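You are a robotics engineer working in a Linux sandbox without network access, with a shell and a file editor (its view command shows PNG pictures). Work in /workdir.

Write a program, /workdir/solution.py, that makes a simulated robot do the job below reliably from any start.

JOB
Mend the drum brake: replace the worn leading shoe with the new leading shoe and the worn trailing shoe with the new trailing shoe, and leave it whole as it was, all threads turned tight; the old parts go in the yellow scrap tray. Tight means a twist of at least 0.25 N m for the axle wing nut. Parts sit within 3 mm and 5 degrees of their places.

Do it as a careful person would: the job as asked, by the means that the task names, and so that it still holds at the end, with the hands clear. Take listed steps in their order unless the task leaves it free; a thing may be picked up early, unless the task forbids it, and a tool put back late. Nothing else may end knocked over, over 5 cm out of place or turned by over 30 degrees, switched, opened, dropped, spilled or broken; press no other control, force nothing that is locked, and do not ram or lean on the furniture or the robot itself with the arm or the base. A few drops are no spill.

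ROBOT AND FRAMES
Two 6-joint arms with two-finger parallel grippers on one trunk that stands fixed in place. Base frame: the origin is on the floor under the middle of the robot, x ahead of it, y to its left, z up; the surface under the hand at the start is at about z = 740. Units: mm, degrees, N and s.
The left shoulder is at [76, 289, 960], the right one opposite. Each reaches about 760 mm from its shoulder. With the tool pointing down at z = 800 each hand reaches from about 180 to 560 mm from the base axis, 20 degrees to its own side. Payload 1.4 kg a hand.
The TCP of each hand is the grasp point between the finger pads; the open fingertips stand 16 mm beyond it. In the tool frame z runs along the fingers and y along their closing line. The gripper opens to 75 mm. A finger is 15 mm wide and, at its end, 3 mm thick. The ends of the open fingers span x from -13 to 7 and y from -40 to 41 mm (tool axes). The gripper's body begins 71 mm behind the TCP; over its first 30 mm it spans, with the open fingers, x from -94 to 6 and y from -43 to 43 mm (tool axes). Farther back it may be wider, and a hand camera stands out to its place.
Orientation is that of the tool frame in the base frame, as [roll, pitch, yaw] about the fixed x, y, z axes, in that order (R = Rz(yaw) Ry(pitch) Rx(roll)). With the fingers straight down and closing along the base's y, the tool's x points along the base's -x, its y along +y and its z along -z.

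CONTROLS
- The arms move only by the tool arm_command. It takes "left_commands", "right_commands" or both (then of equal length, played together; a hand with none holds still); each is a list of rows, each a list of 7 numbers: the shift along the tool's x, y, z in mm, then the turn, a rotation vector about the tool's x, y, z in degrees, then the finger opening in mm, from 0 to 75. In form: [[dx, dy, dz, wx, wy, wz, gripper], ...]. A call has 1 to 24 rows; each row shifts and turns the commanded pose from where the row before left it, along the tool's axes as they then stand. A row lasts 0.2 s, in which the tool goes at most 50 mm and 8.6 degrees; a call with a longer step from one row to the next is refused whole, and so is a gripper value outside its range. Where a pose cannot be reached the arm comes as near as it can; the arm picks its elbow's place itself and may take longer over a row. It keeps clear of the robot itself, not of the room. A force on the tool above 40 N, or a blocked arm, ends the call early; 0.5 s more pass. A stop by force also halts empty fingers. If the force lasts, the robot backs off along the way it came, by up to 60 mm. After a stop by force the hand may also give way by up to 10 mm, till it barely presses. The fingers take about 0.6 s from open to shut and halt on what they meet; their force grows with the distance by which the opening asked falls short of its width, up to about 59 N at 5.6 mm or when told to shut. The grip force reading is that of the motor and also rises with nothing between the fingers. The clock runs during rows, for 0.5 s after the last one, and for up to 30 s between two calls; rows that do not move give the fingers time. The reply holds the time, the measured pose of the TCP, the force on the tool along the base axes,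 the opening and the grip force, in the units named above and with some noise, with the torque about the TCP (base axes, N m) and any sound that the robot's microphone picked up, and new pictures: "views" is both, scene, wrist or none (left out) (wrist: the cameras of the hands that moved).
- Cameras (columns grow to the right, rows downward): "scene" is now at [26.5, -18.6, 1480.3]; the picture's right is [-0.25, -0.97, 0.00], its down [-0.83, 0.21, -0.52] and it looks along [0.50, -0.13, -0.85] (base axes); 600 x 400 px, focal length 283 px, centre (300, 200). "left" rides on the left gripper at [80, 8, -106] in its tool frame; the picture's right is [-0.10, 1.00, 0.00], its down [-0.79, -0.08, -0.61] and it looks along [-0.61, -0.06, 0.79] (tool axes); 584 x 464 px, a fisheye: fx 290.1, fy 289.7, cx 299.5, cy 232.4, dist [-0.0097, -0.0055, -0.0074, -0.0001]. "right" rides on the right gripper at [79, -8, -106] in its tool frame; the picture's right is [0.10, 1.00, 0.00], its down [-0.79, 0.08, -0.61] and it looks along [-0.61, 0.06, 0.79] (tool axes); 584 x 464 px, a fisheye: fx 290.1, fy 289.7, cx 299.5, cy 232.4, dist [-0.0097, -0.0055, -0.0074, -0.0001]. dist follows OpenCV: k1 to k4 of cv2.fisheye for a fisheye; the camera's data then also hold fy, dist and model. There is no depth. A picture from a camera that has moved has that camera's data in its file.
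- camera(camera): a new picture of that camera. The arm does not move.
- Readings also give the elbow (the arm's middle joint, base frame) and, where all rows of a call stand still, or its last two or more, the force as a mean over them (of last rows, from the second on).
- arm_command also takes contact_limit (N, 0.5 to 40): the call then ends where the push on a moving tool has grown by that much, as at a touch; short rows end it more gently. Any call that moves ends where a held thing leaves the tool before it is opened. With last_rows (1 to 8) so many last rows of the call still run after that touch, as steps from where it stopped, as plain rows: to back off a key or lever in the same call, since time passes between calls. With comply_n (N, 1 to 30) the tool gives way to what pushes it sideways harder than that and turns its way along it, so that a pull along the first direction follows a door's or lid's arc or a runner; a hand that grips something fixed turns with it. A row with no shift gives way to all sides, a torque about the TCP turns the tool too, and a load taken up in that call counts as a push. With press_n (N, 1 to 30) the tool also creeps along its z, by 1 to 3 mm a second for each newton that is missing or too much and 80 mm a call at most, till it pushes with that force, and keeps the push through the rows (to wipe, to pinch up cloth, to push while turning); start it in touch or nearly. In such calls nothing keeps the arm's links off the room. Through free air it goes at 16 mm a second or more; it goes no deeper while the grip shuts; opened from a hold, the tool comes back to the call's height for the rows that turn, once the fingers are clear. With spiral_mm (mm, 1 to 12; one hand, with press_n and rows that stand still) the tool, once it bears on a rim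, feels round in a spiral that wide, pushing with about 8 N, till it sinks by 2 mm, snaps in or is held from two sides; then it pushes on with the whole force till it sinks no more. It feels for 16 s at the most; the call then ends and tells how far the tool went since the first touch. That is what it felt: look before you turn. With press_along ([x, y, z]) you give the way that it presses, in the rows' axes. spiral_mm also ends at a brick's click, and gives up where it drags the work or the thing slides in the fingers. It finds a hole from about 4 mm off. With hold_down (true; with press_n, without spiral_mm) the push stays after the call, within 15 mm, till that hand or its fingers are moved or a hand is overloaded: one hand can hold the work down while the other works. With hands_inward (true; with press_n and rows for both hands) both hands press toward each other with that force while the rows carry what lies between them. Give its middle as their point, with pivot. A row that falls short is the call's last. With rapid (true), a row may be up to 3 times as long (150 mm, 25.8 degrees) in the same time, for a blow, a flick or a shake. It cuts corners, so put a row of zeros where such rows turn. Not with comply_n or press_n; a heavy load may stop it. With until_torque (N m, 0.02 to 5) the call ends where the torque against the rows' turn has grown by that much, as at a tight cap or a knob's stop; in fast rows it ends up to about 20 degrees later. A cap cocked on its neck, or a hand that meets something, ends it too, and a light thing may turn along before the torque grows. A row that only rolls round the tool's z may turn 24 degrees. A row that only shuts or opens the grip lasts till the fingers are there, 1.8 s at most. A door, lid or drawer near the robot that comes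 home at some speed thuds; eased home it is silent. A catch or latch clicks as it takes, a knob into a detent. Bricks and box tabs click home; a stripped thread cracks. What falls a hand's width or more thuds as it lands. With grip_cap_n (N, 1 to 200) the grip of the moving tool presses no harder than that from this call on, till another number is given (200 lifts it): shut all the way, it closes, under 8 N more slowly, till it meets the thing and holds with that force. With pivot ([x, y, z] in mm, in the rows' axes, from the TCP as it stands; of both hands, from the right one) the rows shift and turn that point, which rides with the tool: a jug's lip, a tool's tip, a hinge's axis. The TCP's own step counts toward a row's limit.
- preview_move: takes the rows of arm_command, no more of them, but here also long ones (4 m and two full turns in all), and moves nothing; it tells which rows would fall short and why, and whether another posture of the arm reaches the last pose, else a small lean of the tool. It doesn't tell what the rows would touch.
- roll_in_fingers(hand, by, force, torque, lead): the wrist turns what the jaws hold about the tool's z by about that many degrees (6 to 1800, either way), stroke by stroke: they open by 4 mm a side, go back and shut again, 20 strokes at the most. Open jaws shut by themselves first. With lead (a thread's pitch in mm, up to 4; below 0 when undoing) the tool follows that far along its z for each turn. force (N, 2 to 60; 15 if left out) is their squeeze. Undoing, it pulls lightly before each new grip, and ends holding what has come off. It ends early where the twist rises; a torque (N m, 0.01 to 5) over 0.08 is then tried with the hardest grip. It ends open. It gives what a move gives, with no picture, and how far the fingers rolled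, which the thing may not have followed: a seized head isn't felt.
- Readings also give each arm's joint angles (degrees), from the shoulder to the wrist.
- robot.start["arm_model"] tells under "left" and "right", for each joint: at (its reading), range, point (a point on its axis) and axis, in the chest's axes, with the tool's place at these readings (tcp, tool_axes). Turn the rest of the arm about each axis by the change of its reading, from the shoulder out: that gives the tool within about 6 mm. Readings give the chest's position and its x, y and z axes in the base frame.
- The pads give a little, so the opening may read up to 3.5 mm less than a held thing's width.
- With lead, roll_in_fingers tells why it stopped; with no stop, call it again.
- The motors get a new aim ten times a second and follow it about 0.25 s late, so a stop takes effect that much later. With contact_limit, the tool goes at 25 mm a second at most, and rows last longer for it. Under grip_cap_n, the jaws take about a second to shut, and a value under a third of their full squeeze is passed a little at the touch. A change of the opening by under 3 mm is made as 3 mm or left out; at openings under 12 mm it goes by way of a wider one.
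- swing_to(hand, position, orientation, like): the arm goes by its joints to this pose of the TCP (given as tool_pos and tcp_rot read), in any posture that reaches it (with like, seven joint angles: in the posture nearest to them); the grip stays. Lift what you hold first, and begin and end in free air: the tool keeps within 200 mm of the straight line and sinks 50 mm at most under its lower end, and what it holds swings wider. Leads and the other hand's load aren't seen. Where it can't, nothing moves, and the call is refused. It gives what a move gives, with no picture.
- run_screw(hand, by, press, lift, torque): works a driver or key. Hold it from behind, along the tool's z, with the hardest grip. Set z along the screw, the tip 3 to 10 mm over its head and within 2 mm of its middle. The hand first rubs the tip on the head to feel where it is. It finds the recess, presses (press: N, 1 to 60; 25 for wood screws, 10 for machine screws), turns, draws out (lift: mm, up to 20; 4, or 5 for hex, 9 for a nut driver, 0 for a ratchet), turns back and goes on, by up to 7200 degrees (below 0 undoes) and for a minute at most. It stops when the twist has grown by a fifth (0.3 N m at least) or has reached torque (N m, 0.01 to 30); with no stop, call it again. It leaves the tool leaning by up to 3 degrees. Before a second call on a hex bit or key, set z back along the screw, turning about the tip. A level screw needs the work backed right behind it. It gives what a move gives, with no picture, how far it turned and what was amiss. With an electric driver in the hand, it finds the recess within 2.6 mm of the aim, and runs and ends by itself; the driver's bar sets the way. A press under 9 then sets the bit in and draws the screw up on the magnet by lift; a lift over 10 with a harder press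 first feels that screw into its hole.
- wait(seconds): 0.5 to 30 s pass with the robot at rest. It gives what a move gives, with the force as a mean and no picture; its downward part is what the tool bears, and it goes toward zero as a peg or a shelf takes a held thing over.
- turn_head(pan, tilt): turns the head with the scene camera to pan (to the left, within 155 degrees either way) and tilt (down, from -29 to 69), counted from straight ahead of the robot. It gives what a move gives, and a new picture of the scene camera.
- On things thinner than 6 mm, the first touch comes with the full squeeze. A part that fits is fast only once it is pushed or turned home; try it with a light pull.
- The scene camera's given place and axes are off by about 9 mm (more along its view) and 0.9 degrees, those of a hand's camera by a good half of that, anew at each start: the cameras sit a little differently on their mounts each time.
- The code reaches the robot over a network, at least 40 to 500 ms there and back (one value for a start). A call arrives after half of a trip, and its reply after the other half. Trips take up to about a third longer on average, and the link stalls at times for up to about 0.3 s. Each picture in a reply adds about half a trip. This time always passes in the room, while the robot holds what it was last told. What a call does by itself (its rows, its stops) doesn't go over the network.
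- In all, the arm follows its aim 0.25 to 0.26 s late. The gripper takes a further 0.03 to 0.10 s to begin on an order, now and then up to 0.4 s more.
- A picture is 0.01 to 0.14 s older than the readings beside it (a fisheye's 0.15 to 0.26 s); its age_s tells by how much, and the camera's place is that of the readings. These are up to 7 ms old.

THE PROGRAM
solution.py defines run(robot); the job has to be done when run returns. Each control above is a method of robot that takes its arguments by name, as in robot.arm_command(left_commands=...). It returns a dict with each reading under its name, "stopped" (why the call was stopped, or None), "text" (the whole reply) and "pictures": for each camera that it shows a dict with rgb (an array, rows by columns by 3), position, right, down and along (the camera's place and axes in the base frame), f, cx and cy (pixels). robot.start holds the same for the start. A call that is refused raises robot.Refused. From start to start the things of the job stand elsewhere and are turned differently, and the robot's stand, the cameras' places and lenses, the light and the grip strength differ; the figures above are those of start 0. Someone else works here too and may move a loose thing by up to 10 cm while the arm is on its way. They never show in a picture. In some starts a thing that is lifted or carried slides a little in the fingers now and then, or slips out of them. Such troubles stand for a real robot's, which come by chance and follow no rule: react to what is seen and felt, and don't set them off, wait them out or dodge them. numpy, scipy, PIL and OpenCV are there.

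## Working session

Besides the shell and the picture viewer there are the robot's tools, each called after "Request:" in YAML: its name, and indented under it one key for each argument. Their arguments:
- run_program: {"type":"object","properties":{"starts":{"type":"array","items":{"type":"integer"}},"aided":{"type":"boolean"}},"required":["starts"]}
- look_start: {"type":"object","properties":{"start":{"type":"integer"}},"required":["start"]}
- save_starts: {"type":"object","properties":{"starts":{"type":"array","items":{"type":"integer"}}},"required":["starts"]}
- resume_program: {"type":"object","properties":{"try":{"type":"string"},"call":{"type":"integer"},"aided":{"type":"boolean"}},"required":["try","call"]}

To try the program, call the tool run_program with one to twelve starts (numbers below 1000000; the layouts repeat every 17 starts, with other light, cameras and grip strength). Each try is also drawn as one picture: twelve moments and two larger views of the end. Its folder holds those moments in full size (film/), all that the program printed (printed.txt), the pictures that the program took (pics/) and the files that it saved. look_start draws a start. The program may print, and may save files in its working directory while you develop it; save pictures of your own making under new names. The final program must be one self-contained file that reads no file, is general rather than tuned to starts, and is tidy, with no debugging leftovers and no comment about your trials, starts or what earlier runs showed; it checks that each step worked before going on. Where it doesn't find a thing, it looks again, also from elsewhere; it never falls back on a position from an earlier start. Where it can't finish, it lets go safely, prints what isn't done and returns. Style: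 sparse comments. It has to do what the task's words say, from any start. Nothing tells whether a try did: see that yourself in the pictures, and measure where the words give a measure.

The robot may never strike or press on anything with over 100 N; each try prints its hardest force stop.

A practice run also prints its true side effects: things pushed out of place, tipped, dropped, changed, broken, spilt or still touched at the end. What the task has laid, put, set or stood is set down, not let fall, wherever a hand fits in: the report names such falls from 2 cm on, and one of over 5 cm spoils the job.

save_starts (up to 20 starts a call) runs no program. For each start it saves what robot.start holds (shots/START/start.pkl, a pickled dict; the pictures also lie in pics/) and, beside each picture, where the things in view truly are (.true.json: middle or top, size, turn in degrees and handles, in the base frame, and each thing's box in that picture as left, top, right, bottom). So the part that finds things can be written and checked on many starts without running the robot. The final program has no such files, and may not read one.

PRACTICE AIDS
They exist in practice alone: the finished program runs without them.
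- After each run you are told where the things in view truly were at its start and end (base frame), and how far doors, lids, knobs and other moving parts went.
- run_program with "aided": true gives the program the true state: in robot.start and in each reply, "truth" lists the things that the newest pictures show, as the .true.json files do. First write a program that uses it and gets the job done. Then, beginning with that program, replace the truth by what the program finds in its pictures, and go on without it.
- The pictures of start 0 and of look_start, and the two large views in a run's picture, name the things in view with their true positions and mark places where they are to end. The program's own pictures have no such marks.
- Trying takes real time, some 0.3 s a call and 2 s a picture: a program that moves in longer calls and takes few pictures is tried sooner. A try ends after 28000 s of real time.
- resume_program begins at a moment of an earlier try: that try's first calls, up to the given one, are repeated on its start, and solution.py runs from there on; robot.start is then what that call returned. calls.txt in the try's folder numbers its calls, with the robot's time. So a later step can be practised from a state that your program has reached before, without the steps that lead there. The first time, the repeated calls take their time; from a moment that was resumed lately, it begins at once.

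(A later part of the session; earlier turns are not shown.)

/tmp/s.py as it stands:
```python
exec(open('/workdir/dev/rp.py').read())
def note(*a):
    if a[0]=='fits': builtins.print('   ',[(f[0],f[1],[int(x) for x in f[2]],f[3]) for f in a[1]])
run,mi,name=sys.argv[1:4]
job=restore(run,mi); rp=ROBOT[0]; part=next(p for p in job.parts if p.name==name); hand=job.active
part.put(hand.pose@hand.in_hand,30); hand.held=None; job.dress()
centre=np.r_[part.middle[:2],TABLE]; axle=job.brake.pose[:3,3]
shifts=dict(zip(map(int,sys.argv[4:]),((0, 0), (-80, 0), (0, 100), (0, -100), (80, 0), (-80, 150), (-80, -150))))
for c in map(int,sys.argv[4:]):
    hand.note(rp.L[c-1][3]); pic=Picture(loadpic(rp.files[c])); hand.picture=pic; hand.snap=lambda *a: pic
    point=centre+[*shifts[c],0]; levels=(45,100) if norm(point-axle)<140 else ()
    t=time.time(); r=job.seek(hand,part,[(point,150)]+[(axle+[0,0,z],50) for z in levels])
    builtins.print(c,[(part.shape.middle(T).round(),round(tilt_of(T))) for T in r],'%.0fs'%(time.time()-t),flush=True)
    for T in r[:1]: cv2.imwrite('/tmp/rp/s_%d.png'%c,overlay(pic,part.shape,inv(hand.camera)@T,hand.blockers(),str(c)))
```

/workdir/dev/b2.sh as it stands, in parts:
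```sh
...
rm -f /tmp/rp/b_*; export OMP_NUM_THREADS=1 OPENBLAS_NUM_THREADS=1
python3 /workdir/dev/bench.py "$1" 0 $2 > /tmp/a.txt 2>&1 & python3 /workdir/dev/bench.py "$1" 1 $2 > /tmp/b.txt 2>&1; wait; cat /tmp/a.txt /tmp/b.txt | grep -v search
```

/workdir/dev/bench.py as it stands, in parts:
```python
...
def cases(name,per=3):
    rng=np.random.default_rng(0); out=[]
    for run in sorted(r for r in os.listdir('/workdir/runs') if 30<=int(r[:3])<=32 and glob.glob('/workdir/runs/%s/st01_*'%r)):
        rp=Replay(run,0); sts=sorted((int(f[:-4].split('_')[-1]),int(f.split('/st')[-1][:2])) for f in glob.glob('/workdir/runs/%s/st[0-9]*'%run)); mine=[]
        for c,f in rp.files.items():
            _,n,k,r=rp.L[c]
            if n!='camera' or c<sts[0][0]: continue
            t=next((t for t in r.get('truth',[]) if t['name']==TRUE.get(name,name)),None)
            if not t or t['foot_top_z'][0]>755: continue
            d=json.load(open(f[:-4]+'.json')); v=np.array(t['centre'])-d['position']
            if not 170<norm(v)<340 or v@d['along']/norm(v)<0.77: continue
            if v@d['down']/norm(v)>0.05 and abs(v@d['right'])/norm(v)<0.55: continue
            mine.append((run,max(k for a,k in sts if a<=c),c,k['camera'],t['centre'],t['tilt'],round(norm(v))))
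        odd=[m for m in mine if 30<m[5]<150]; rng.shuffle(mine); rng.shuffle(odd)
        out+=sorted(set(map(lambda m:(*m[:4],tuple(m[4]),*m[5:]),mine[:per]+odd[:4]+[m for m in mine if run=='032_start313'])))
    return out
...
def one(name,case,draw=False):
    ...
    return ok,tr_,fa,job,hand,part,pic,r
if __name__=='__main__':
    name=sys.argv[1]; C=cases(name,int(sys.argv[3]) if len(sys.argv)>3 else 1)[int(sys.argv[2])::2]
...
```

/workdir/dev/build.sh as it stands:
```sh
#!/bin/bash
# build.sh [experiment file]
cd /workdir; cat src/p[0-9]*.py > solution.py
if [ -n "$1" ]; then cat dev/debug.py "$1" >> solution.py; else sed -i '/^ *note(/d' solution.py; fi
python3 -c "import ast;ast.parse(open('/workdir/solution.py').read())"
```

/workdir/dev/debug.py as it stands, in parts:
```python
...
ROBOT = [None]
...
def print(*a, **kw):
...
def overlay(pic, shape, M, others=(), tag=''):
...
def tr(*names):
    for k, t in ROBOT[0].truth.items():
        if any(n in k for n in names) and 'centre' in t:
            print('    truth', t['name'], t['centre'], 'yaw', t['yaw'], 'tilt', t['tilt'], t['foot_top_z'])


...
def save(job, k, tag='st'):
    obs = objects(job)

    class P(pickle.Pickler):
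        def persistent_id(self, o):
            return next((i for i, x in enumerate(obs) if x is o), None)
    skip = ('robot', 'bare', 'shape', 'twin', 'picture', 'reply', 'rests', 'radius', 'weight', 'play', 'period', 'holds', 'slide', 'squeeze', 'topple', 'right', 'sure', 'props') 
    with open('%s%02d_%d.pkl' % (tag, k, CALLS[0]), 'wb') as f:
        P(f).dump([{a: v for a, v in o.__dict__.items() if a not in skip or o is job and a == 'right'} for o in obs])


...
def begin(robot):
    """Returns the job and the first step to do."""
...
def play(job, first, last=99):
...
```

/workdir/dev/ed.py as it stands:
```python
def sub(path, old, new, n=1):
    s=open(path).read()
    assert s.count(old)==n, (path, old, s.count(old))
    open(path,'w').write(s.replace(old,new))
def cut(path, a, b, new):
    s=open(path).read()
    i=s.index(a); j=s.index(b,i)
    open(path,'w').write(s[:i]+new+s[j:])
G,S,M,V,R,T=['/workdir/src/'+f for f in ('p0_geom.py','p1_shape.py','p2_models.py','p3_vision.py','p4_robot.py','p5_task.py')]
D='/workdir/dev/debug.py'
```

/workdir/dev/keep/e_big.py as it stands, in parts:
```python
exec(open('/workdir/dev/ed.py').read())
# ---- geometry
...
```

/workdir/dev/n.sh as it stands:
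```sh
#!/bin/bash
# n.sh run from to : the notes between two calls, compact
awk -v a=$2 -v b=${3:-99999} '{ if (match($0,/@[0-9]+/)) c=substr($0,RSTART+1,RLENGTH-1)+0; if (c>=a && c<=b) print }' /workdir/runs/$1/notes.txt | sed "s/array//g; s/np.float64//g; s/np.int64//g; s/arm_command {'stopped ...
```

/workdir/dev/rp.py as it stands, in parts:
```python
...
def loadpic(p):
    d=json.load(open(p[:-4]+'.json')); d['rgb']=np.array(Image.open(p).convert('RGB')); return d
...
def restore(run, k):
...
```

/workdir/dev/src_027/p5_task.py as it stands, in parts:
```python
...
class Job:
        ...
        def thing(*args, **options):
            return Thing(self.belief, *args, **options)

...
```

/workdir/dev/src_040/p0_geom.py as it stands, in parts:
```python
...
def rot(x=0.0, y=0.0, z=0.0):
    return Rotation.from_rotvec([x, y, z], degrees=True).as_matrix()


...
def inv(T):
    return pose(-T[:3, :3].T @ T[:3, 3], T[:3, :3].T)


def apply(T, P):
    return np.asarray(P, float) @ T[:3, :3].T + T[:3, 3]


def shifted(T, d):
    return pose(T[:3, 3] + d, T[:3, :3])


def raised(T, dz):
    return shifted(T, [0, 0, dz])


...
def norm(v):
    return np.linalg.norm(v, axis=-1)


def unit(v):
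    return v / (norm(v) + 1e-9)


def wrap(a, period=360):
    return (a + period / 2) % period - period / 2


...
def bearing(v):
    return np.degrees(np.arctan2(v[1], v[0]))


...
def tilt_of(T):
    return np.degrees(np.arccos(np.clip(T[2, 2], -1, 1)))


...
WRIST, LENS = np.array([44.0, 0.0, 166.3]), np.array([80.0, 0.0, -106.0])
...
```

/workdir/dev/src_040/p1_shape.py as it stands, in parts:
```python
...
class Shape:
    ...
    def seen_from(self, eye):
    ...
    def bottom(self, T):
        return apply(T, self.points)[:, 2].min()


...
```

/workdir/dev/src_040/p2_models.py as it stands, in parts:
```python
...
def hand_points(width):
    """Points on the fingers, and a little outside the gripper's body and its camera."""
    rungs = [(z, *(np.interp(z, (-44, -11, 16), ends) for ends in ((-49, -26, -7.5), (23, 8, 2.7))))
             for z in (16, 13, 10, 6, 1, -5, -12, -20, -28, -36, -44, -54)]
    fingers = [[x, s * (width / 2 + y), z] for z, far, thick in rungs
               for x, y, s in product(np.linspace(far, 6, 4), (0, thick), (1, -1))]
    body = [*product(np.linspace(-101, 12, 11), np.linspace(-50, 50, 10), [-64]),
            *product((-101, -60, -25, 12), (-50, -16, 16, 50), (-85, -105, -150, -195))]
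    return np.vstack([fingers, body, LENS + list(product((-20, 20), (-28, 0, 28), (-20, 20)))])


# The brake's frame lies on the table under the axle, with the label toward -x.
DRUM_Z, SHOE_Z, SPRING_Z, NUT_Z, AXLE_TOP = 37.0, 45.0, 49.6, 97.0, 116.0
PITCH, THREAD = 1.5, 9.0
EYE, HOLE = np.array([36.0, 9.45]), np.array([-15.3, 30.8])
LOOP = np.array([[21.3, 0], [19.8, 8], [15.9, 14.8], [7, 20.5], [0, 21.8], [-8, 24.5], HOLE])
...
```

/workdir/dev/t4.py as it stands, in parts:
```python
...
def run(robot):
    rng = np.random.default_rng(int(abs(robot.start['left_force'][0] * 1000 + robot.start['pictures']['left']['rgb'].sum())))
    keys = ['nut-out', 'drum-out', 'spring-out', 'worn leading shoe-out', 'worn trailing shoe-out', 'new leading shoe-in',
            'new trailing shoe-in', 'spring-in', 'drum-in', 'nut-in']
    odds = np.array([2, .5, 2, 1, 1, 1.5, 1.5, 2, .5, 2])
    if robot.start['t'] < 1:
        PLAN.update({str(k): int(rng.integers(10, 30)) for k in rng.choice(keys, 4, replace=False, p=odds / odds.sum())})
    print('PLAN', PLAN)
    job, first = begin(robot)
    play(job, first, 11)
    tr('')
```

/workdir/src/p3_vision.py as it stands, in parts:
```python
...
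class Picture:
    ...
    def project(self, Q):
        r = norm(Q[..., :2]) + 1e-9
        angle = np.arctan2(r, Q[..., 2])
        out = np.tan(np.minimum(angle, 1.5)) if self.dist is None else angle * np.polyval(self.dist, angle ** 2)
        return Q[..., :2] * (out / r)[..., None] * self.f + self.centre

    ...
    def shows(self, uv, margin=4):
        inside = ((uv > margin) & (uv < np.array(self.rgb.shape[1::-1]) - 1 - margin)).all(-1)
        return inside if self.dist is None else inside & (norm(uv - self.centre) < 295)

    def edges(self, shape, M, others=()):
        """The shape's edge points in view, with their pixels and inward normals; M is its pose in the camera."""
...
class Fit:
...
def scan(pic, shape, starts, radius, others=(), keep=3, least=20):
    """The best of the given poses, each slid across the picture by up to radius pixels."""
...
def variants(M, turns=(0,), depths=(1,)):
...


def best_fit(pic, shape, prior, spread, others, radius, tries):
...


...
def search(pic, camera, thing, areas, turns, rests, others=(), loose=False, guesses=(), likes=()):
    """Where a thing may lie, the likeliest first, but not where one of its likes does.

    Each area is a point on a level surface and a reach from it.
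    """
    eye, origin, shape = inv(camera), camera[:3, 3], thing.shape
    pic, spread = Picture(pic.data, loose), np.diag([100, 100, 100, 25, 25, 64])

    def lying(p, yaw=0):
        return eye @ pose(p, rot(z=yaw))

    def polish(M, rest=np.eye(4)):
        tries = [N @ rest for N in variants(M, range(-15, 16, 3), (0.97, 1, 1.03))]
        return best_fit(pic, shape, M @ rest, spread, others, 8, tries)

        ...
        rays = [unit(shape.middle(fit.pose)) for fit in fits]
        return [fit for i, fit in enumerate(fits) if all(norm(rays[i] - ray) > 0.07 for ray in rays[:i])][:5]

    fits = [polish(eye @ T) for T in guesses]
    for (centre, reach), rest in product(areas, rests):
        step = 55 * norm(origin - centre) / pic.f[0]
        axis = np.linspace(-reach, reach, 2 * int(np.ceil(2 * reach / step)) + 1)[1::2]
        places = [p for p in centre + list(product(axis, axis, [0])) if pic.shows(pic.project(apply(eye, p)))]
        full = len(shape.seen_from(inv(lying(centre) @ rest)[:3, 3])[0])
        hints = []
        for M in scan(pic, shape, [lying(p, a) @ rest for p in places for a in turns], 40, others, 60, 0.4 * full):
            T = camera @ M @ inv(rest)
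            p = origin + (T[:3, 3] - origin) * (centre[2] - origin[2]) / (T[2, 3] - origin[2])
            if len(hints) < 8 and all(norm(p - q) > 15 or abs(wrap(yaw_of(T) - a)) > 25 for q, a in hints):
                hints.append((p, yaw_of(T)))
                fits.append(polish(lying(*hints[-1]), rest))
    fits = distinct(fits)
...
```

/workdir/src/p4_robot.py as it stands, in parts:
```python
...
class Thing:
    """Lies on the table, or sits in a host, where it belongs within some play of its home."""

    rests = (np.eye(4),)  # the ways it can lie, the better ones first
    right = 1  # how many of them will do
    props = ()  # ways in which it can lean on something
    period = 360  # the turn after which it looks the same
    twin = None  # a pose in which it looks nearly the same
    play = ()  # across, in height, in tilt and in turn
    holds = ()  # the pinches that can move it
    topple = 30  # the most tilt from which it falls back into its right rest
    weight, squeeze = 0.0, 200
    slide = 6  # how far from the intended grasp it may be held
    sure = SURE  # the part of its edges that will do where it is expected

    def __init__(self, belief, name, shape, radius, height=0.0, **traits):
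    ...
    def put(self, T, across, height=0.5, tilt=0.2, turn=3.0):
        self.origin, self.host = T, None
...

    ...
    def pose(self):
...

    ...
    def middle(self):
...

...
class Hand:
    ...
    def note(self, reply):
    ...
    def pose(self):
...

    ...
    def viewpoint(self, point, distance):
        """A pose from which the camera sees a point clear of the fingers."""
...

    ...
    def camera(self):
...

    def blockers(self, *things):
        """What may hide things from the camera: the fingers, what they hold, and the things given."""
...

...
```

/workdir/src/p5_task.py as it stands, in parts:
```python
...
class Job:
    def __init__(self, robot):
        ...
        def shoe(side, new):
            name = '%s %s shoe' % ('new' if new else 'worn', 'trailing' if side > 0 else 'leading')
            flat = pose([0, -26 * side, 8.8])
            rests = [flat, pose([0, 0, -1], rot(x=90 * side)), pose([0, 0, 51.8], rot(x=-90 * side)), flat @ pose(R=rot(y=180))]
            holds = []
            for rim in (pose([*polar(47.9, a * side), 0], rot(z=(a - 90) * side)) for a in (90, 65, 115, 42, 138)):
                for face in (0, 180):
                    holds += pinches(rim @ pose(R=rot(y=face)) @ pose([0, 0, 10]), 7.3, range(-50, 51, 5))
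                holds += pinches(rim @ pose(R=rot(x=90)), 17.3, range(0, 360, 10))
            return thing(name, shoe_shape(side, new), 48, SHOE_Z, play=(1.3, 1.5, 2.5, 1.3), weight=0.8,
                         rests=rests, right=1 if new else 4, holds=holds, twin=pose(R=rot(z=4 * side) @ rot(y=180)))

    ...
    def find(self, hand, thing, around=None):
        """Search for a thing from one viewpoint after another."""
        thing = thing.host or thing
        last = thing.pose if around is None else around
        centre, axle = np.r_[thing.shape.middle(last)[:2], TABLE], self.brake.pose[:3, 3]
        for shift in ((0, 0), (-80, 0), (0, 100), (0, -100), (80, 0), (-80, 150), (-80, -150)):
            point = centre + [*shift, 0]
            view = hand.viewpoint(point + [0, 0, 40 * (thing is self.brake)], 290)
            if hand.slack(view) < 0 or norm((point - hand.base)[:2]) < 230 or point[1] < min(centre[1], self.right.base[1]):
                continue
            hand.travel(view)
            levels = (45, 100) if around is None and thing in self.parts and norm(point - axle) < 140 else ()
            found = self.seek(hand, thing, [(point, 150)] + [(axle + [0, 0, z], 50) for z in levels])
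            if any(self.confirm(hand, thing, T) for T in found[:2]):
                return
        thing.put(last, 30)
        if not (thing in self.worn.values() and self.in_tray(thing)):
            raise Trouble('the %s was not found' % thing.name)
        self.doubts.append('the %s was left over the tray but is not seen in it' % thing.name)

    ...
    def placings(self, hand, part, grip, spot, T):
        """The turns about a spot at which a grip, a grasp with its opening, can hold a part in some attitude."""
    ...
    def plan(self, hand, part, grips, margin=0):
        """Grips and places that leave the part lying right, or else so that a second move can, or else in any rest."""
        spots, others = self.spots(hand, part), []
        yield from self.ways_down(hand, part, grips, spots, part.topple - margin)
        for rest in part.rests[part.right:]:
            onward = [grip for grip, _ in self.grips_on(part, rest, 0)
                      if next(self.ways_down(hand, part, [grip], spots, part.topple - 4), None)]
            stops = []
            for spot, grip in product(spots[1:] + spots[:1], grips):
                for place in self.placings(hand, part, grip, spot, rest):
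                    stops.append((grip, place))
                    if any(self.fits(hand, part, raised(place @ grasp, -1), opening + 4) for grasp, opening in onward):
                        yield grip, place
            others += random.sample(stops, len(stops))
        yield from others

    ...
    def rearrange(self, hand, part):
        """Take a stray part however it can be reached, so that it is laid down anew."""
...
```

```bash
cd /workdir; cat > /tmp/s2.py <<'EOF'
exec(open('/workdir/dev/rp.py').read())
job=restore('040_start328','196'); rp=ROBOT[0]; part=job.drum; hand=job.active; hand.held=None
ims=[]
for c in (198,202,205,211,214):
    hand.note(rp.L[c-1][3]); pic=Picture(loadpic(rp.files[c]),True); eye=inv(hand.camera)
    starts=[]
    for a in range(150,230,6):
        for t in (52,57,62,67):
          for ph in (0,7,14):
            T=pose(R=rot(z=a)@rot(y=t)@rot(z=ph)); T=shifted(T,np.array([471,58,854])-part.shape.middle(T)); starts.append(eye@T)
    fits=[best_fit(pic,part.shape,M,np.diag([400,400,400,100,100,100]),hand.blockers(),8,variants(M,(0,),(0.94,0.97,1,1.03,1.06))) for M in scan(pic,part.shape,starts,40,hand.blockers(),6)]
    f=max(fits,key=lambda f:f.support); T=hand.camera@f.pose
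    builtins.print(c,round(f.support,2),round(f.merit,2),round(f.share,2),part.shape.middle(T),T[:3,3],tilt_of(T),bearing(T[:2,2]),part.shape.bottom(T))
    ims.append(overlay(pic,part.shape,f.pose,hand.blockers(),str(c)))
cv2.imwrite('/tmp/o.png',cv2.resize(np.hstack(ims),None,fx=.6,fy=.6,interpolation=cv2.INTER_AREA))
EOF
python3 /tmp/s2.py
```

```text
198 0.79 0.65 1.0 [472.4  57.2 853.9] [496.2  63.2 840. ] 60.67314841545977 -165.96998845680358 790.3598854852004
202 0.85 0.75 0.76 [470.6  56.5 853.8] [494.5  62.4 839.9] 60.5890813842505 -166.01934159628973 790.262806087727
205 0.83 0.67 0.88 [470.7  56.9 853.9] [494.6  62.8 840. ] 60.356540921037094 -166.0397075171132 790.45212805086
211 0.84 0.68 0.84 [471.9  57.2 854.8] [495.9  63.  840.9] 60.550464261659144 -166.52474548905369 791.2961114869715
214 0.78 0.58 0.76 [470.6  56.8 854.1] [494.5  62.7 840.3] 60.644763196793306 -166.1878220746492 790.6184151902605
```

View /tmp/o.png

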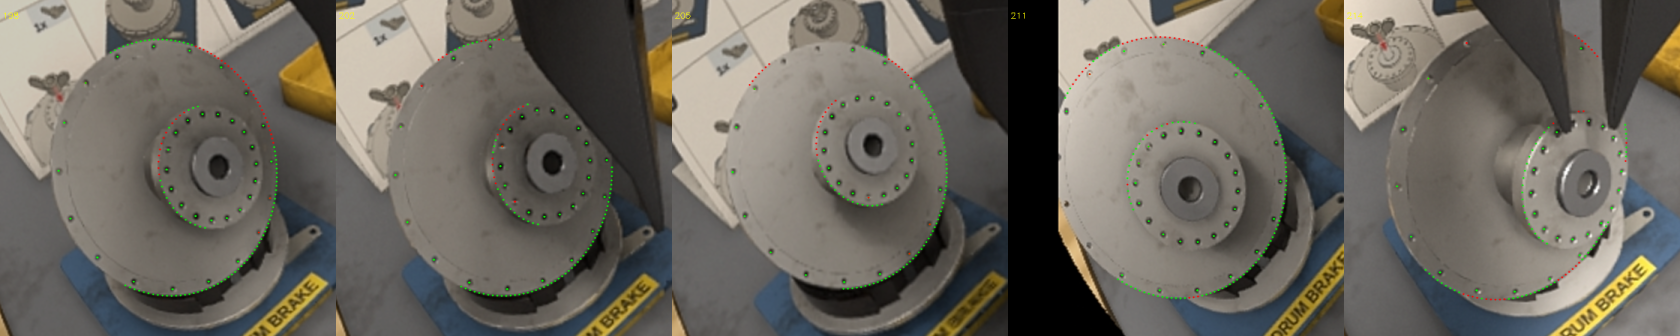

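```bash
cd /workdir; cat > /tmp/s3.py <<'EOF'
exec(open('/workdir/dev/rp.py').read())
job=restore('040_start328','196'); rp=ROBOT[0]; part=job.drum; hand=job.active; hand.held=None; shape=part.shape
axle=job.brake.pose[:3,3]
for c in (198,202,205,211,214):
    hand.note(rp.L[c-1][3]); pic=Picture(loadpic(rp.files[c]),True); eye=inv(hand.camera); origin=hand.camera[:3,3]
    rest=part.props[1]; centre=axle+[0,0,45]; reach=50
    step = 55 * norm(origin - centre) / pic.f[0]
    axis = np.linspace(-reach, reach, 2 * int(np.ceil(2 * reach / step)) + 1)[1::2]
    places = [p for p in centre + list(product(axis, axis, [0])) if pic.shows(pic.project(apply(eye, p)))]
    full = len(shape.seen_from(inv(eye@pose(centre) @ rest)[:3, 3])[0])
    R=scan(pic, shape, [eye@pose(p,rot(z=a))@rest for p in places for a in range(10,360,20)], 40, hand.blockers(), 600, 0.4 * full)
    out=[]
    for i,M in enumerate(R):
        T=hand.camera@M
        ray=norm(unit(shape.middle(T)-origin)-unit(np.array([471,57,854])-origin))
        if ray<0.04 and abs(wrap(bearing(T[:2,2])-194))<21: out.append((i,round(bearing(T[:2,2])%360),round(norm(shape.middle(T)-origin)/norm(np.array([471,57,854])-origin),2)))
    builtins.print(c,len(places),full,len(R),out[:6],[(round(bearing((hand.camera@M)[:2,2])%360),len(pic.edges(shape,M,hand.blockers())[0])) for M in R[:12]])
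EOF
python3 /tmp/s3.py | sed 's/np.float64//g'
```

```text
198 4 36 72 [(14, 195, (1.11)), (20, 184, (1.06)), (24, 175, (1.1)), (30, 176, (0.95)), (31, 203, (1.08)), (40, 196, (0.97))] [(310, 38), (330, 33), (289, 46), (25, 38), (350, 36), (12, 38), (31, 46), (309, 42), (6, 34), (8, 37), (15, 43), (28, 50)]
202 4 36 68 [(1, 195, (1.11)), (10, 174, (1.1)), (18, 196, (0.96)), (20, 175, (0.95)), (24, 205, (1.08)), (27, 183, (1.07))] [(28, 36), (195, 172), (34, 45), (214, 110), (9, 10), (12, 21), (351, 19), (349, 3), (216, 169), (26, 50), (174, 212), (10, 33)]
205 4 26 70 [(2, 194, (1.09)), (7, 174, (1.08)), (8, 197, (0.95)), (12, 183, (1.06)), (16, 203, (1.07)), (28, 174, (0.94))] [(11, 6), (303, 4), (194, 206), (8, 26), (331, 4), (163, 215), (311, 3), (174, 246), (197, 180), (351, 4), (44, 55), (27, 40)]
211 4 37 67 [(16, 197, (1.08)), (18, 177, (1.08)), (19, 184, (1.11))] [(333, 38), (127, 143), (164, 175), (326, 46), (47, 53), (332, 62), (28, 43), (205, 256), (346, 36), (351, 42), (145, 144), (313, 47)]
214 9 49 152 [(16, 190, (1.01)), (26, 191, (1.11)), (56, 202, (1.0))] [(7, 40), (311, 57), (9, 32), (329, 51), (349, 26), (330, 45), (8, 35), (349, 35), (27, 43), (31, 50), (211, 146), (216, 137)]
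```

```bash
cd /workdir; cat > /tmp/e.py <<'EOF'
exec(open('/workdir/dev/ed.py').read())
sub(V, "full = len(shape.seen_from(inv(lying(centre) @ rest)[:3, 3])[0])", "full = max(len(shape.seen_from(inv(lying(centre, a) @ rest)[:3, 3])[0]) for a in turns)")
EOF
python3 /tmp/e.py; cat > /tmp/s2.py <<'EOF'
exec(open('/workdir/dev/rp.py').read())
job=restore('040_start326','335'); rp=ROBOT[0]; part=job.new[-1]; hand=job.active; hand.held=None
ims=[]
for plain in (True,False):
  for c in (341,344,347,356):
    hand.note(rp.L[c-1][3]); pic=Picture(loadpic(rp.files[c]),plain); eye=inv(hand.camera)
    starts=[]
    for a in range(0,360,6):
            T=pose(R=rot(z=a))@part.rests[1]; T=shifted(T,np.array([472,197,774])-part.shape.middle(T)); starts.append(eye@T)
    fits=[best_fit(pic,part.shape,M,np.diag([100,100,100,25,25,64]),hand.blockers(),8,variants(M,(0,),(0.97,1,1.03))) for M in scan(pic,part.shape,starts,14,hand.blockers(),8)]
    f=max(fits,key=lambda f:f.support); T=hand.camera@f.pose
    builtins.print(plain,c,round(f.support,2),round(f.merit,2),round(f.share,2),part.shape.middle(T),tilt_of(T),bearing(T[:2,2]))
    ims.append(overlay(pic,part.shape,f.pose,hand.blockers(),str(c)))
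cv2.imwrite('/tmp/o.png',cv2.resize(np.vstack([np.hstack(ims[:4]),np.hstack(ims[4:])]),None,fx=.6,fy=.6,interpolation=cv2.INTER_AREA))
EOF
(python3 /tmp/s2.py > /tmp/a.txt 2>&1 & python3 /tmp/s.py 040_start328 196 drum 202 205 208 211 214 > /tmp/b.txt 2>&1; wait); cat /tmp/a.txt /tmp/b.txt
```

```text
True 341 0.6 0.55 1.03 [469.2 198.8 772.1] 90.849673831484 -94.16899726531133
True 344 0.64 0.56 1.0 [472.  196.6 771.5] 90.45810069322631 85.0993590671154
True 347 0.59 0.48 1.18 [471.3 198.3 772.2] 90.61462976344933 86.13240835287006
True 356 0.51 0.4 0.57 [471.3 204.8 768. ] 88.76612241724503 96.57167370290021
False 341 0.71 0.66 1.0 [471.4 197.3 776.7] 90.8004615817728 -94.64963168577464
False 344 0.69 0.61 1.0 [472.  196.6 771.5] 90.32906681900111 84.69957714748891
False 347 0.74 0.68 0.99 [469.  197.1 783. ] 88.56396882844224 -95.79399503603088
False 356 0.83 0.79 0.38 [470.4 198.9 773.5] 87.64435248868611 87.60259085420013
    [(0.39, 0.4, [416, 32, 794], 63), (0.39, 0.39, [422, 69, 799], 34), (0.42, 0.26, [486, 54, 822], 66), (0.37, 0.29, [482, 76, 850], 54), (0.31, 0.18, [551, 21, 800], 64)]
202 [] 22s
    [(0.43, 0.29, [415, 25, 797], 63), (0.26, 0.24, [462, 25, 784], 59), (0.31, 0.18, [468, -9, 803], 60), (0.19, 0.13, [405, 28, 764], 2), (0.3, 0.14, [427, 84, 790], 28)]
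205 [] 10s
    [(0.42, 0.27, [488, 308, 763], 9), (0.29, 0.15, [434, 265, 803], 25), (0.16, 0.08, [607, 153, 792], 38)]
208 [] 10s
    [(0.36, 0.26, [479, 66, 790], 61), (0.33, 0.28, [430, 70, 812], 58), (0.37, 0.19, [522, 29, 810], 62), (0.27, 0.14, [499, 94, 810], 62), (0.22, 0.11, [416, 47, 787], 30)]
211 [] 10s
    [(0.41, 0.23, [492, 0, 784], 27), (0.33, 0.22, [478, 80, 796], 56), (0.33, 0.22, [491, 74, 852], 32), (0.31, 0.21, [471, 38, 791], 59), (0.3, 0.21, [472, 77, 901], 58)]
214 [] 23s
```

View /tmp/o.png

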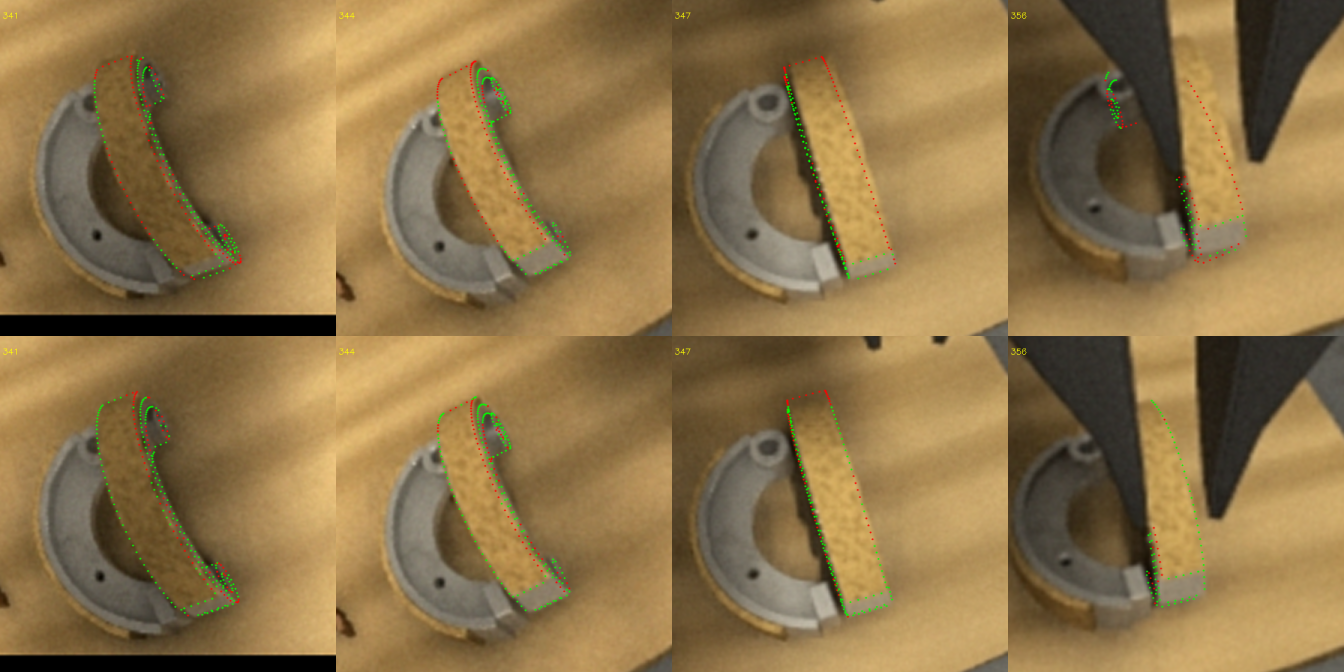

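```bash
cd /workdir; cat > /tmp/e.py <<'EOF'
exec(open('/workdir/dev/ed.py').read())
sub(T, """        for shift in ((0, 0), (-80, 0), (0, 100), (0, -100), (80, 0), (-80, 150), (-80, -150)):
            point = centre + [*shift, 0]
            view = hand.viewpoint(point + [0, 0, 40 * (thing is self.brake)], 290)
""", """        fallen = around is None and thing in self.parts
        points = [centre + [*shift, 0] for shift in ((-80, 0), (0, 100), (0, -100), (80, 0), (-80, 150), (-80, -150))]
        for point in [centre] + [axle] * int(fallen and norm(centre - axle) < 200) + points:
            view = hand.viewpoint(point + [0, 0, 50 * (thing is self.brake or point is axle)], 290)
""")
sub(T, "levels = (45, 100) if around is None and thing in self.parts and norm(point - axle) < 140 else ()", "levels = (45, 100) if fallen and norm(point - axle) < 140 else ()")
sub(V, "Picture(pic.data, loose)", "Picture(pic.data, loose and not thing.tan)")
sub(R, "    twin = None ", "    tan = False  # whether part of it has the colour of the board\n    twin = None ")
sub(T, "rests=rests, right=1 if new else 4, holds=holds,", "rests=rests, right=1 if new else 4, holds=holds, tan=new,")
sub(D, "'sure', 'props') ", "'sure', 'props', 'tan') ")
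EOF
python3 /tmp/e.py; cat > /tmp/bs.py <<'EOF'
import sys
src=open('/workdir/dev/bench.py').read().split("if __name__")[0].replace("30<=int(r[:3])<=32","int(r[:3]) in (32,33,35,37,40)").replace("mine[:per]+odd[:4]+[m for m in mine if run=='032_start313']","odd[:1]+[m for m in mine if m[1]>4 and (m[4][2]<755 or m[4][2]>762)][:1]")
exec(src)
TAN=sys.argv[1]=='1'
_r=restore
def restore(*a):
    job=_r(*a)
    for s in job.new.values(): s.tan=TAN
    return job
R=[]
for name in ('new leading shoe','new trailing shoe'):
    R+=[one(name,c)[:3] for c in cases(name,1)[:8]]
print('ok',sum(r[0] for r in R),'of',len(R),'true',np.mean([r[1][0][:2] for r in R if r[1]],0)*100,'false',np.mean([r[2][0][:2] for r in R if r[2]],0)*100)
EOF
(timeout 570 python3 /tmp/bs.py 0 > /tmp/a.txt 2>&1 & timeout 570 python3 /tmp/bs.py 1 > /tmp/b.txt 2>&1; wait); cat /tmp/a.txt /tmp/b.txt | sed 's/np.float64//g' | cut -c1-140
```

```text
311 310 t166 d233 OK  true [(0.92, 0.91, 168, 0)] false [(0.36, 0.33)] 37s
311 607 t90 d310 BAD true [(0.53, 0.44, 91, 3)] false [(0.58, 0.45)] 30s
311 610 t90 d282 BAD true [(0.52, 0.46, 91, 0)] false [(0.56, 0.55)] 27s
311 558 t180 d232 OK  true [(0.9, 0.81, 179, 6)] false [(0.34, 0.28)] 37s
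320 338 t90 d249 OK  true [(0.62, 0.57, 92, -12)] false [(0.47, 0.32)] 32s
320 343 t90 d179 BAD true [] false [(0.6, 0.31)] 36s
ok 3 of 6 true [69.8 63.8] false [48.5 37.3]
311 310 t166 d233 OK  true [(0.89, 0.87, 167, 0)] false [(0.47, 0.28)] 31s
311 607 t90 d310 OK  true [(0.74, 0.68, 91, -3)] false [(0.63, 0.35)] 30s
311 610 t90 d282 OK  true [(0.66, 0.68, 88, -12)] false [(0.56, 0.55)] 33s
311 558 t180 d232 OK  true [(0.91, 0.82, 178, 5)] false [(0.42, 0.33)] 33s
320 338 t90 d249 OK  true [(0.62, 0.61, 86, -4)] false [(0.58, 0.5)] 38s
320 343 t90 d179 BAD true [(0.5, 0.36, 89, -11)] false [(0.54, 0.15)] 35s
ok 5 of 6 true [72. 67.] false [53.3 36. ]
```

```bash
cd /workdir; ls runs/040_start325/mi07* | xargs -n1 basename | tr '\n' ' '; cat > /tmp/p.py <<'EOF'
exec(open('/workdir/dev/rp.py').read())
for mi in ('508','537','573','604','633','671','816','848'):
    job=restore('040_start325',mi); hand=job.active; part=hand.held; grip=(inv(hand.in_hand),hand.opening)
    spots=job.spots(hand,part); out=[]
    for rest in part.rests[1:3]:
        low=apply(rest@grip[0],hand_points(grip[1]))[:,2].min()
        out.append((round(low,1),round(180-tilt_of(rest@grip[0])),[len(list(job.placings(hand,part,grip,s,rest))) for s in spots]))
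    builtins.print(mi,out)
EOF
python3 /tmp/p.py | sed 's/np.float64//g'
```

```text
mi07_1035.pkl mi07_1072.pkl mi07_476.pkl mi07_508.pkl mi07_537.pkl mi07_573.pkl mi07_604.pkl mi07_633.pkl mi07_671.pkl mi07_706.pkl mi07_742.pkl mi07_777.pkl mi07_816.pkl mi07_848.pkl mi07_876.pkl mi07_905.pkl mi07_935.pkl mi07_976.pkl mi07_996.pkl 508 [((-18.6), 72, [0]), ((-100.6), 108, [0])]
537 [((-0.4), 79, [3]), ((-111.2), 101, [0])]
573 [((-3.6), 80, [0]), ((-108.7), 100, [0])]
604 [((-10.7), 81, [0]), ((-106.1), 99, [0])]
633 [((0.7), 80, [1]), ((-105.9), 100, [0])]
671 [((4.5), 77, [3]), ((-117.4), 103, [0])]
816 [((-8.4), 66, [0]), ((-153.5), 114, [0])]
848 [((-6.9), 81, [0]), ((-105.8), 99, [0])]
```

```bash
cd /workdir; cat > /tmp/e.py <<'EOF'
exec(open('/workdir/dev/ed.py').read())
sub(T, """            stops = []
            for spot, grip in product(spots[1:] + spots[:1], grips):
""", """            stops, roomy = [], sorted(grips, key=lambda grip: -min(body_height(rest @ grip[0]), 14))
            for spot, grip in product(spots[1:] + spots[:1], roomy):
""")
sub(S, """    return np.vstack([fingers, body, LENS + list(product((-20, 20), (-28, 0, 28), (-20, 20)))])
""", """    return np.vstack([fingers, body, LENS + list(product((-20, 20), (-28, 0, 28), (-20, 20)))])


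def body_height(T):
    P = hand_points(0)
    return apply(T, P[P[:, 2] < -60])[:, 2].min()
""")
EOF
python3 /tmp/e.py; cat > /tmp/p.py <<'EOF'
exec(open('/workdir/dev/rp.py').read())
rng=np.random.default_rng(0)
def note(*a): pass
class Got(Exception): pass
for mi in ('537','573','604','633','671','816','848','905'):
    job=restore('040_start325',mi); hand=job.active; part=hand.held
    part.put(raised(hand.pose@hand.in_hand,0),3); T=part.pose
    T=pose([*T[:2,3],749+8.8],rot(z=bearing(T[:2,0]))@rot(x=180)); part.put(T,3); part.stray=True; part.tried=[]; hand.held=None
    def take(hand,part,grasp,opening,width,lift): raise Got(grasp,opening)
    job.take=take; t=time.time()
    try: job.rearrange(hand,part)
    except Got as g: grasp,opening=g.args
    t=time.time()-t; res=[]
    for i in range(6):
        g=grasp@pose([0,0,12])@pose(rng.normal(0,1.5,3),rot(*rng.normal(0,2.5,3)))@pose([0,0,-12])
        res.append(round(tilt_of(next(job.plan(hand,part,[(g,opening)]))[1])))
    builtins.print(mi,round(180-tilt_of(T@grasp)),round(body_height(part.rests[1]@grasp)),res,'%.0fs'%t,flush=True)
EOF
python3 /tmp/p.py
```

```text
Traceback (most recent call last):
  File "/tmp/e.py", line 7, in <module>
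    sub(S, """    return np.vstack([fingers, body, LENS + list(product((-20, 20), (-28, 0, 28), (-20, 20)))])
    ~~~^^^^^^^^^^^^^^^^^^^^^^^^^^^^^^^^^^^^^^^^^^^^^^^^^^^^^^^^^^^^^^^^^^^^^^^^^^^^^^^^^^^^^^^^^^^^^^^^^^^^^^
  File "<string>", line 3, in sub
AssertionError: ('/workdir/src/p1_shape.py', '    return np.vstack([fingers, body, LENS + list(product((-20, 20), (-28, 0, 28), (-20, 20)))])\n', 0)
Traceback (most recent call last):
  File "/tmp/p.py", line 11, in <module>
    try: job.rearrange(hand,part)
         ~~~~~~~~~~~~~^^^^^^^^^^^
  File "<string>", line 1476, in rearrange
  File "<string>", line 1447, in plan
  File "<string>", line 1447, in <lambda>
NameError: name 'body_height' is not defined
```

```bash
cd /workdir; cat > /tmp/e.py <<'EOF'
exec(open('/workdir/dev/ed.py').read())
sub(M, """    return np.vstack([fingers, body, LENS + list(product((-20, 20), (-28, 0, 28), (-20, 20)))])
""", """    return np.vstack([fingers, body, LENS + list(product((-20, 20), (-28, 0, 28), (-20, 20)))])


def body_height(T):
    P = hand_points(0)
    return apply(T, P[P[:, 2] < -60])[:, 2].min()
""")
EOF
python3 /tmp/e.py; python3 /tmp/p.py
```

```text
537 45 15 [90, 90, 90, 90, 90, 90] 2s
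573 35 5 [179, 90, 90, 90, 90, 90] 2s
604 45 15 [90, 90, 90, 90, 90, 90] 2s
633 40 10 [90, 90, 90, 90, 90, 90] 2s
671 40 10 [90, 90, 90, 90, 90, 90] 2s
816 45 15 [90, 90, 90, 90, 90, 90] 1s
848 45 15 [90, 90, 90, 90, 90, 90] 2s
905 45 15 [90, 90, 90, 90, 90, 90] 2s
```

```bash
cd /workdir; dev/build.sh dev/t4.py; echo /workdir/runs/040_start325/mi07_476.pkl > dev/resume.txt; ls runs/040_start326/mi* runs/040_start328/mi*
```

```text
runs/040_start326/mi02_193.pkl
runs/040_start326/mi03_240.pkl
runs/040_start326/mi05_301.pkl
runs/040_start326/mi05_335.pkl
runs/040_start328/mi02_196.pkl
```

Request:
resume_program:
  try: "040_start325"
  call: 476
  aided: true

```text
start 325: the program crashed; ended at 844 s after 0 calls; force stops 0; side effects: none; picture: runs/041_start325/film.png
truly, at the start (base frame, mm): brake back plate middle [530.0, 68.0, 798.0], turned -88.0 degrees; new leading shoe middle [476.0, 261.0, 758.0], turned -91.0 degrees; new trailing shoe middle [478.0, 343.0, 758.0], turned 89.0 degrees; brake drum middle [530.0, 68.0, 807.0], turned -88.0 degrees; axle wing nut middle [530.0, 68.0, 849.0], turned -88.0 degrees; tray top [493.0, -240.0, 744.0], turned -102.0 degrees; yellow scrap tray middle [493.0, -240.0, 757.0], turned -102.0 degrees; brake parts board middle [549.0, 356.0, 749.0], turned -91.0 degrees
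truly, at the end (base frame, mm): brake back plate middle [530.0, 68.0, 798.0], turned -88.0 degrees; new leading shoe middle [531.0, 42.0, 785.0], turned -88.0 degrees; new trailing shoe middle [523.0, 168.0, 756.0], turned -82.0 degrees; red horseshoe spring middle [285.0, -60.0, 746.0], turned -73.0 degrees; brake drum middle [354.0, 66.0, 770.0], turned -101.0 degrees; axle wing nut middle [340.0, 189.0, 752.0], turned -20.0 degrees; worn leading shoe middle [484.0, -280.0, 753.0], turned -101.0 degrees; worn trailing shoe middle [501.0, -199.0, 753.0], turned 79.0 degrees; tray top [493.0, -240.0, 744.0], turned -102.0 degrees; drum brake leaflet middle [829.0, 74.0, 873.0], turned -90.0 degrees; brake parts board middle [549.0, 356.0, 749.0], turned -91.0 degrees; yellow scrap tray middle [493.0, -240.0, 757.0], turned -102.0 degrees
Traceback (most recent call last):
  File "solution.py", line 1999, in run
    rng = np.random.default_rng(int(abs(robot.start['left_force'][0] * 1000 + robot.start['pictures']['left']['rgb'].sum())))
                                                                              ~~~~~~~~~~~~~~~~~~~~~~~^^^^^^^^
KeyError: 'left'
```

```bash
cd /workdir; cat > dev/one.py <<'EOF'


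def run(robot):
    job, first = begin(robot)
    play(job, first, first + 1)
    tr('')
EOF
dev/build.sh dev/one.py
```

```text
(no output)
```

Request:
resume_program:
  try: "040_start325"
  call: 476
  aided: true

```text
start 325: the program ran to its end; ended at 1208 s after 166 calls; force stops 0; side effects: none; picture: runs/042_start325/film.png
truly, at the start (base frame, mm): brake back plate middle [530.0, 68.0, 798.0], turned -88.0 degrees; new leading shoe middle [476.0, 261.0, 758.0], turned -91.0 degrees; new trailing shoe middle [478.0, 343.0, 758.0], turned 89.0 degrees; brake drum middle [530.0, 68.0, 807.0], turned -88.0 degrees; axle wing nut middle [530.0, 68.0, 849.0], turned -88.0 degrees; tray top [493.0, -240.0, 744.0], turned -102.0 degrees; yellow scrap tray middle [493.0, -240.0, 757.0], turned -102.0 degrees; brake parts board middle [549.0, 356.0, 749.0], turned -91.0 degrees
truly, at the end (base frame, mm): brake back plate middle [530.0, 68.0, 798.0], turned -88.0 degrees; new leading shoe middle [531.0, 42.0, 785.0], turned -88.0 degrees; new trailing shoe middle [529.0, 94.0, 785.0], turned 93.0 degrees; red horseshoe spring middle [285.0, -60.0, 746.0], turned -73.0 degrees; brake drum middle [354.0, 66.0, 770.0], turned -101.0 degrees; axle wing nut middle [340.0, 189.0, 752.0], turned -20.0 degrees; worn leading shoe middle [484.0, -280.0, 753.0], turned -101.0 degrees; worn trailing shoe middle [501.0, -199.0, 753.0], turned 79.0 degrees; tray top [493.0, -240.0, 744.0], turned -102.0 degrees; brake parts board middle [549.0, 356.0, 749.0], turned -91.0 degrees; drum brake leaflet middle [829.0, 74.0, 873.0], turned -90.0 degrees; yellow scrap tray middle [493.0, -240.0, 757.0], turned -102.0 degrees
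```

```bash
cd /workdir; r=$(ls runs | tail -1); W=170 dev/n.sh $r 0 | grep -v " see brake\| meas \|truth" | head -70; echo /workdir/runs/040_start328/mi02_196.pkl > dev/resume.txt
```

```text
 seat None @483
 fits [(0.87, 0.86, [520, 174, 757.], 163), (0.77, 0.44, [459, 71, 752.], 82), (0.61, 0.54, [459, 104, 760.], 84), (0.52, 0.41, [534, 33, 759.], 2), (0.53, 0.43, [566, 22
 fits [(0.87, 0.87, [519, 174, 757.], 164), (0.29, 0.25, [548, 140, 763.], 89), (0.29, 0.27, [555, 163, 750.], 88), (0.27, 0.16, [505, 154, 759.], 90)] @490
 3 l see new trailing shoe sup 0.88 d [-0.6 0.2 -1.3 -0.8 0.5 0.2] at [515.9 199.4 8. ] [162.6 11.1 2.8] @490
 seat [-0.2 0.1 45.7 0.5 0.3 -0.9] @493
STEP 7 fit the new trailing shoe @493 t 906
 stray 62 6 163 25 57 20.3 to 179 @493
 6 l see new trailing shoe sup 0.93 d [3.7 -0. -0.5 0.6 0.7 -0.2] at [515.3 199.2 8.5] [163. 11.3 3.2] @497
 7 l see new trailing shoe sup 0.90 d [-2. -0.2 1.3 -0.2 0.1 -0.1] at [515.1 199. 8.5] [162.8 11.4 3.1] @502
 8 l see new trailing shoe sup 0.89 d [-0.2 0. -0.3 -0.1 -0. -0.1] at [515. 199. 8.5] [162.8 11.4 3. ] @506
 9 l held new trailing shoe sup 0.92 d [2.7 1.1 -1.4 1.9 -2.3 0.6] at [522.1 198.7 41.4] [164.5 9.8 1.3] @515
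 MISHAP the new trailing shoe did not lie right @515
 10 l held new trailing shoe sup 0.92 d [-0. 0. 0. 0. -0.1 -0. ] at [522. 198.7 41.4] [164.6 9.9 1.2] @517
 place 179 [468.4 361.5 758.8] 10 -28 @517
 11 l held new trailing shoe sup 0.89 d [-0.2 0. -0.1 -0.1 -0.6 -0.6] at [495.7 366.9 42.4] [-140.8 110.3 -0.5] @521
 12 l see new trailing shoe sup 0.88 d [-0.7 -1.2 -0.9 -0.2 -0.6 -0. ] at [494.7 367.7 19.1] [-140.8 111.1 0.6] @527
 seat [-0.1 0.1 45.6 0.2 0.1 -0.4] @530
 stray 127 6 179 45 129 20.3 to 90 @530
 15 l see new trailing shoe sup 0.95 d [2. -2.1 0.4 0.4 0.1 -0. ] at [495.3 367.6 19.1] [-141. 110.7 0.1] @535
 16 l see new trailing shoe sup 0.90 d [0.7 0.8 -0.2 0.7 -0.3 0.2] at [495.3 367.5 19.1] [-140.8 110.6 -0.1] @538
 17 l held new trailing shoe sup 0.90 d [-1.3 -3.3 -0.5 1.8 1.7 -4.5] at [498.6 368.9 46. ] [-145. 105.2 -4. ] @545
 MISHAP the new trailing shoe did not lie right @545
 18 l held new trailing shoe sup 0.88 d [0.1 -0.3 -0.2 1.6 -0.3 -0.1] at [498.7 368.9 46.2] [-144. 104. -5.] @547
 place 90 [468.2 360.9 775.3] 78 -73 @547
 19 l held new trailing shoe sup 0.78 d [0.2 0.3 -0.1 -1.3 1.6 0.9] at [468.5 359.8 28.3] [88.4 10.3 12.8] @553
 20 l see new trailing shoe sup 0.72 d [3. 0.3 0.3 1.9 1.6 1.2] at [470.3 361.2 9. ] [91.4 10.7 12.8] @559
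 seat [-0.1 0.1 45.8 0.3 0.1 -0.5] @563
 stray 38 6 92 47 15 30.3 to 16 @563
 23 l see new trailing shoe sup 0.66 d [-1.5 3.3 -3.7 0.8 -1.8 -0.1] at [471.1 361.4 9. ] [92.4 9.6 11.5] @569
 24 l see new trailing shoe sup 0.67 d [1.4 -3.8 -0.1 -0.1 -0.1 0.1] at [470.9 361.1 9. ] [92.5 9.5 11.5] @573
 25 l held new trailing shoe sup 0.71 d [1.8 -0.3 0.2 0.2 1.2 0.6] at [471.1 361.1 32.5] [92.6 10.4 12.7] @579
 MISHAP the new trailing shoe did not lie right @579
 26 l held new trailing shoe sup 0.82 d [0.7 -0.4 -0.1 0.4 -0. -0.1] at [471.7 361.4 32.2] [92.9 10.5 12.6] @581
 place 20 [468.7 361.1 770.9] 71 40 @581
 27 l held new trailing shoe sup 0.82 d [1.3 0.9 0. -1.1 0.5 1.8] at [468.1 335. 44.2] [13.9 13.6 0.3] @585
 fits [(0.88, 0.86, [468, 358, 757.], 1), (0.65, 0.24, [395, 266, 765.], 100), (0.63, 0.0, [396, 382, 763.], 80), (0.6, 0.0, [395, 338, 764.], 99), (0.6, 0.0, [395, 306, 
 fits [(0.9, 0.88, [468, 358, 757.], 1), (0.48, 0.19, [451, 348, 756.], 2), (0.31, 0.28, [446, 383, 780.], 92), (0.35, 0.26, [487, 363, 775.], 86), (0.18, 0.12, [444, 373
 28 l see new trailing shoe sup 0.90 d [0.4 -0. -1. -0.1 0. -0. ] at [470.9 332. 18.3] [-0.1 -0.7 5.2] @596
 seat [0. 0. 45.8 1. 0.3 -0.7] @599
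 31 l see new trailing shoe sup 0.86 d [1.1 1.9 -1.1 0. -0.1 0.3] at [469.8 334.7 17.5] [-0.3 -0.7 5.1] @603
 32 l see new trailing shoe sup 0.86 d [-0.6 -0.3 0.5 0.4 0.2 0.1] at [469.7 334.7 17.6] [-0. -0.6 5.1] @608
 33 l held new trailing shoe sup 0.85 d [1. -0.4 0.3 -0. 0.5 0.9] at [469.4 334.6 42.8] [-0.1 -0.1 6.1] @616
 slide [-1.6 -0.4 -2.7 -0. -0.6 0.8] @616
 34 l held new trailing shoe sup 0.89 d [0.3 -0.4 -0.1 -0.5 0.2 0.1] at [527.9 72.8 160.6] [-0.6 -0. 0.7] @619
 36 l held new trailing shoe sup 0.93 d [-0.5 0.4 0.4 0.4 -0.1 -0.2] at [527.3 74.4 80.8] [0.2 -0.2 0.6] @622
 slide [-1.7 -0.4 -2.5 -0.2 -0.7 0.8] @622
 38 l held new trailing shoe sup 0.92 d [-0. -0.1 0.2 -0.4 0. -0. ] at [526.3 74.6 68.5] [-0.2 0. 0.8] @628
 height [-0.8 -0.2 13.7] 0.34 @632
 height [-0.8 -0.2 13.7] 0.34 @632
 height [-0.8 -0.2 13.7] 0.34 @632
 40 l held new trailing shoe sup 0.90 d [0.2 -0.3 0.6 -0.9 0.1 0. ] at [525.7 73.3 45.1] [-0.7 0.2 0.8] @636
 height [-0.2 0.1 0.5] 0.66 @636
 seat [0. -0.1 45.4 -0.5 -0.3 0.1] @642
```

Request:
resume_program:
  try: "040_start328"
  call: 196
  aided: true

```text
start 328: the simulator could not run this start; take another
```

```bash
cd /workdir; r=$(ls runs | tail -1); W=200 dev/n.sh $r 0 | grep -v " meas \|truth" | head -70; echo /workdir/runs/040_start326/mi05_335.pkl > dev/resume.txt
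```

```text
awk: fatal: cannot open file `/workdir/runs/043_start328/notes.txt' for reading: No such file or directory
```

Request:
resume_program:
  try: "040_start326"
  call: 335
  aided: true

```text
start 326: the program ran to its end; ended at 1380 s after 307 calls; force stops 0; side effects: none; picture: runs/044_start326/film.png
truly, at the start (base frame, mm): brake back plate middle [506.0, -80.0, 798.0], turned -91.0 degrees; new leading shoe middle [477.0, 144.0, 758.0], turned -91.0 degrees; new trailing shoe middle [478.0, 227.0, 758.0], turned 89.0 degrees; brake drum middle [506.0, -80.0, 807.0], turned -91.0 degrees; axle wing nut middle [506.0, -80.0, 849.0], turned -91.0 degrees; tray top [436.0, -314.0, 744.0], turned -104.0 degrees; yellow scrap tray middle [436.0, -314.0, 757.0], turned -104.0 degrees; brake parts board middle [549.0, 240.0, 749.0], turned -91.0 degrees
truly, at the end (base frame, mm):
```

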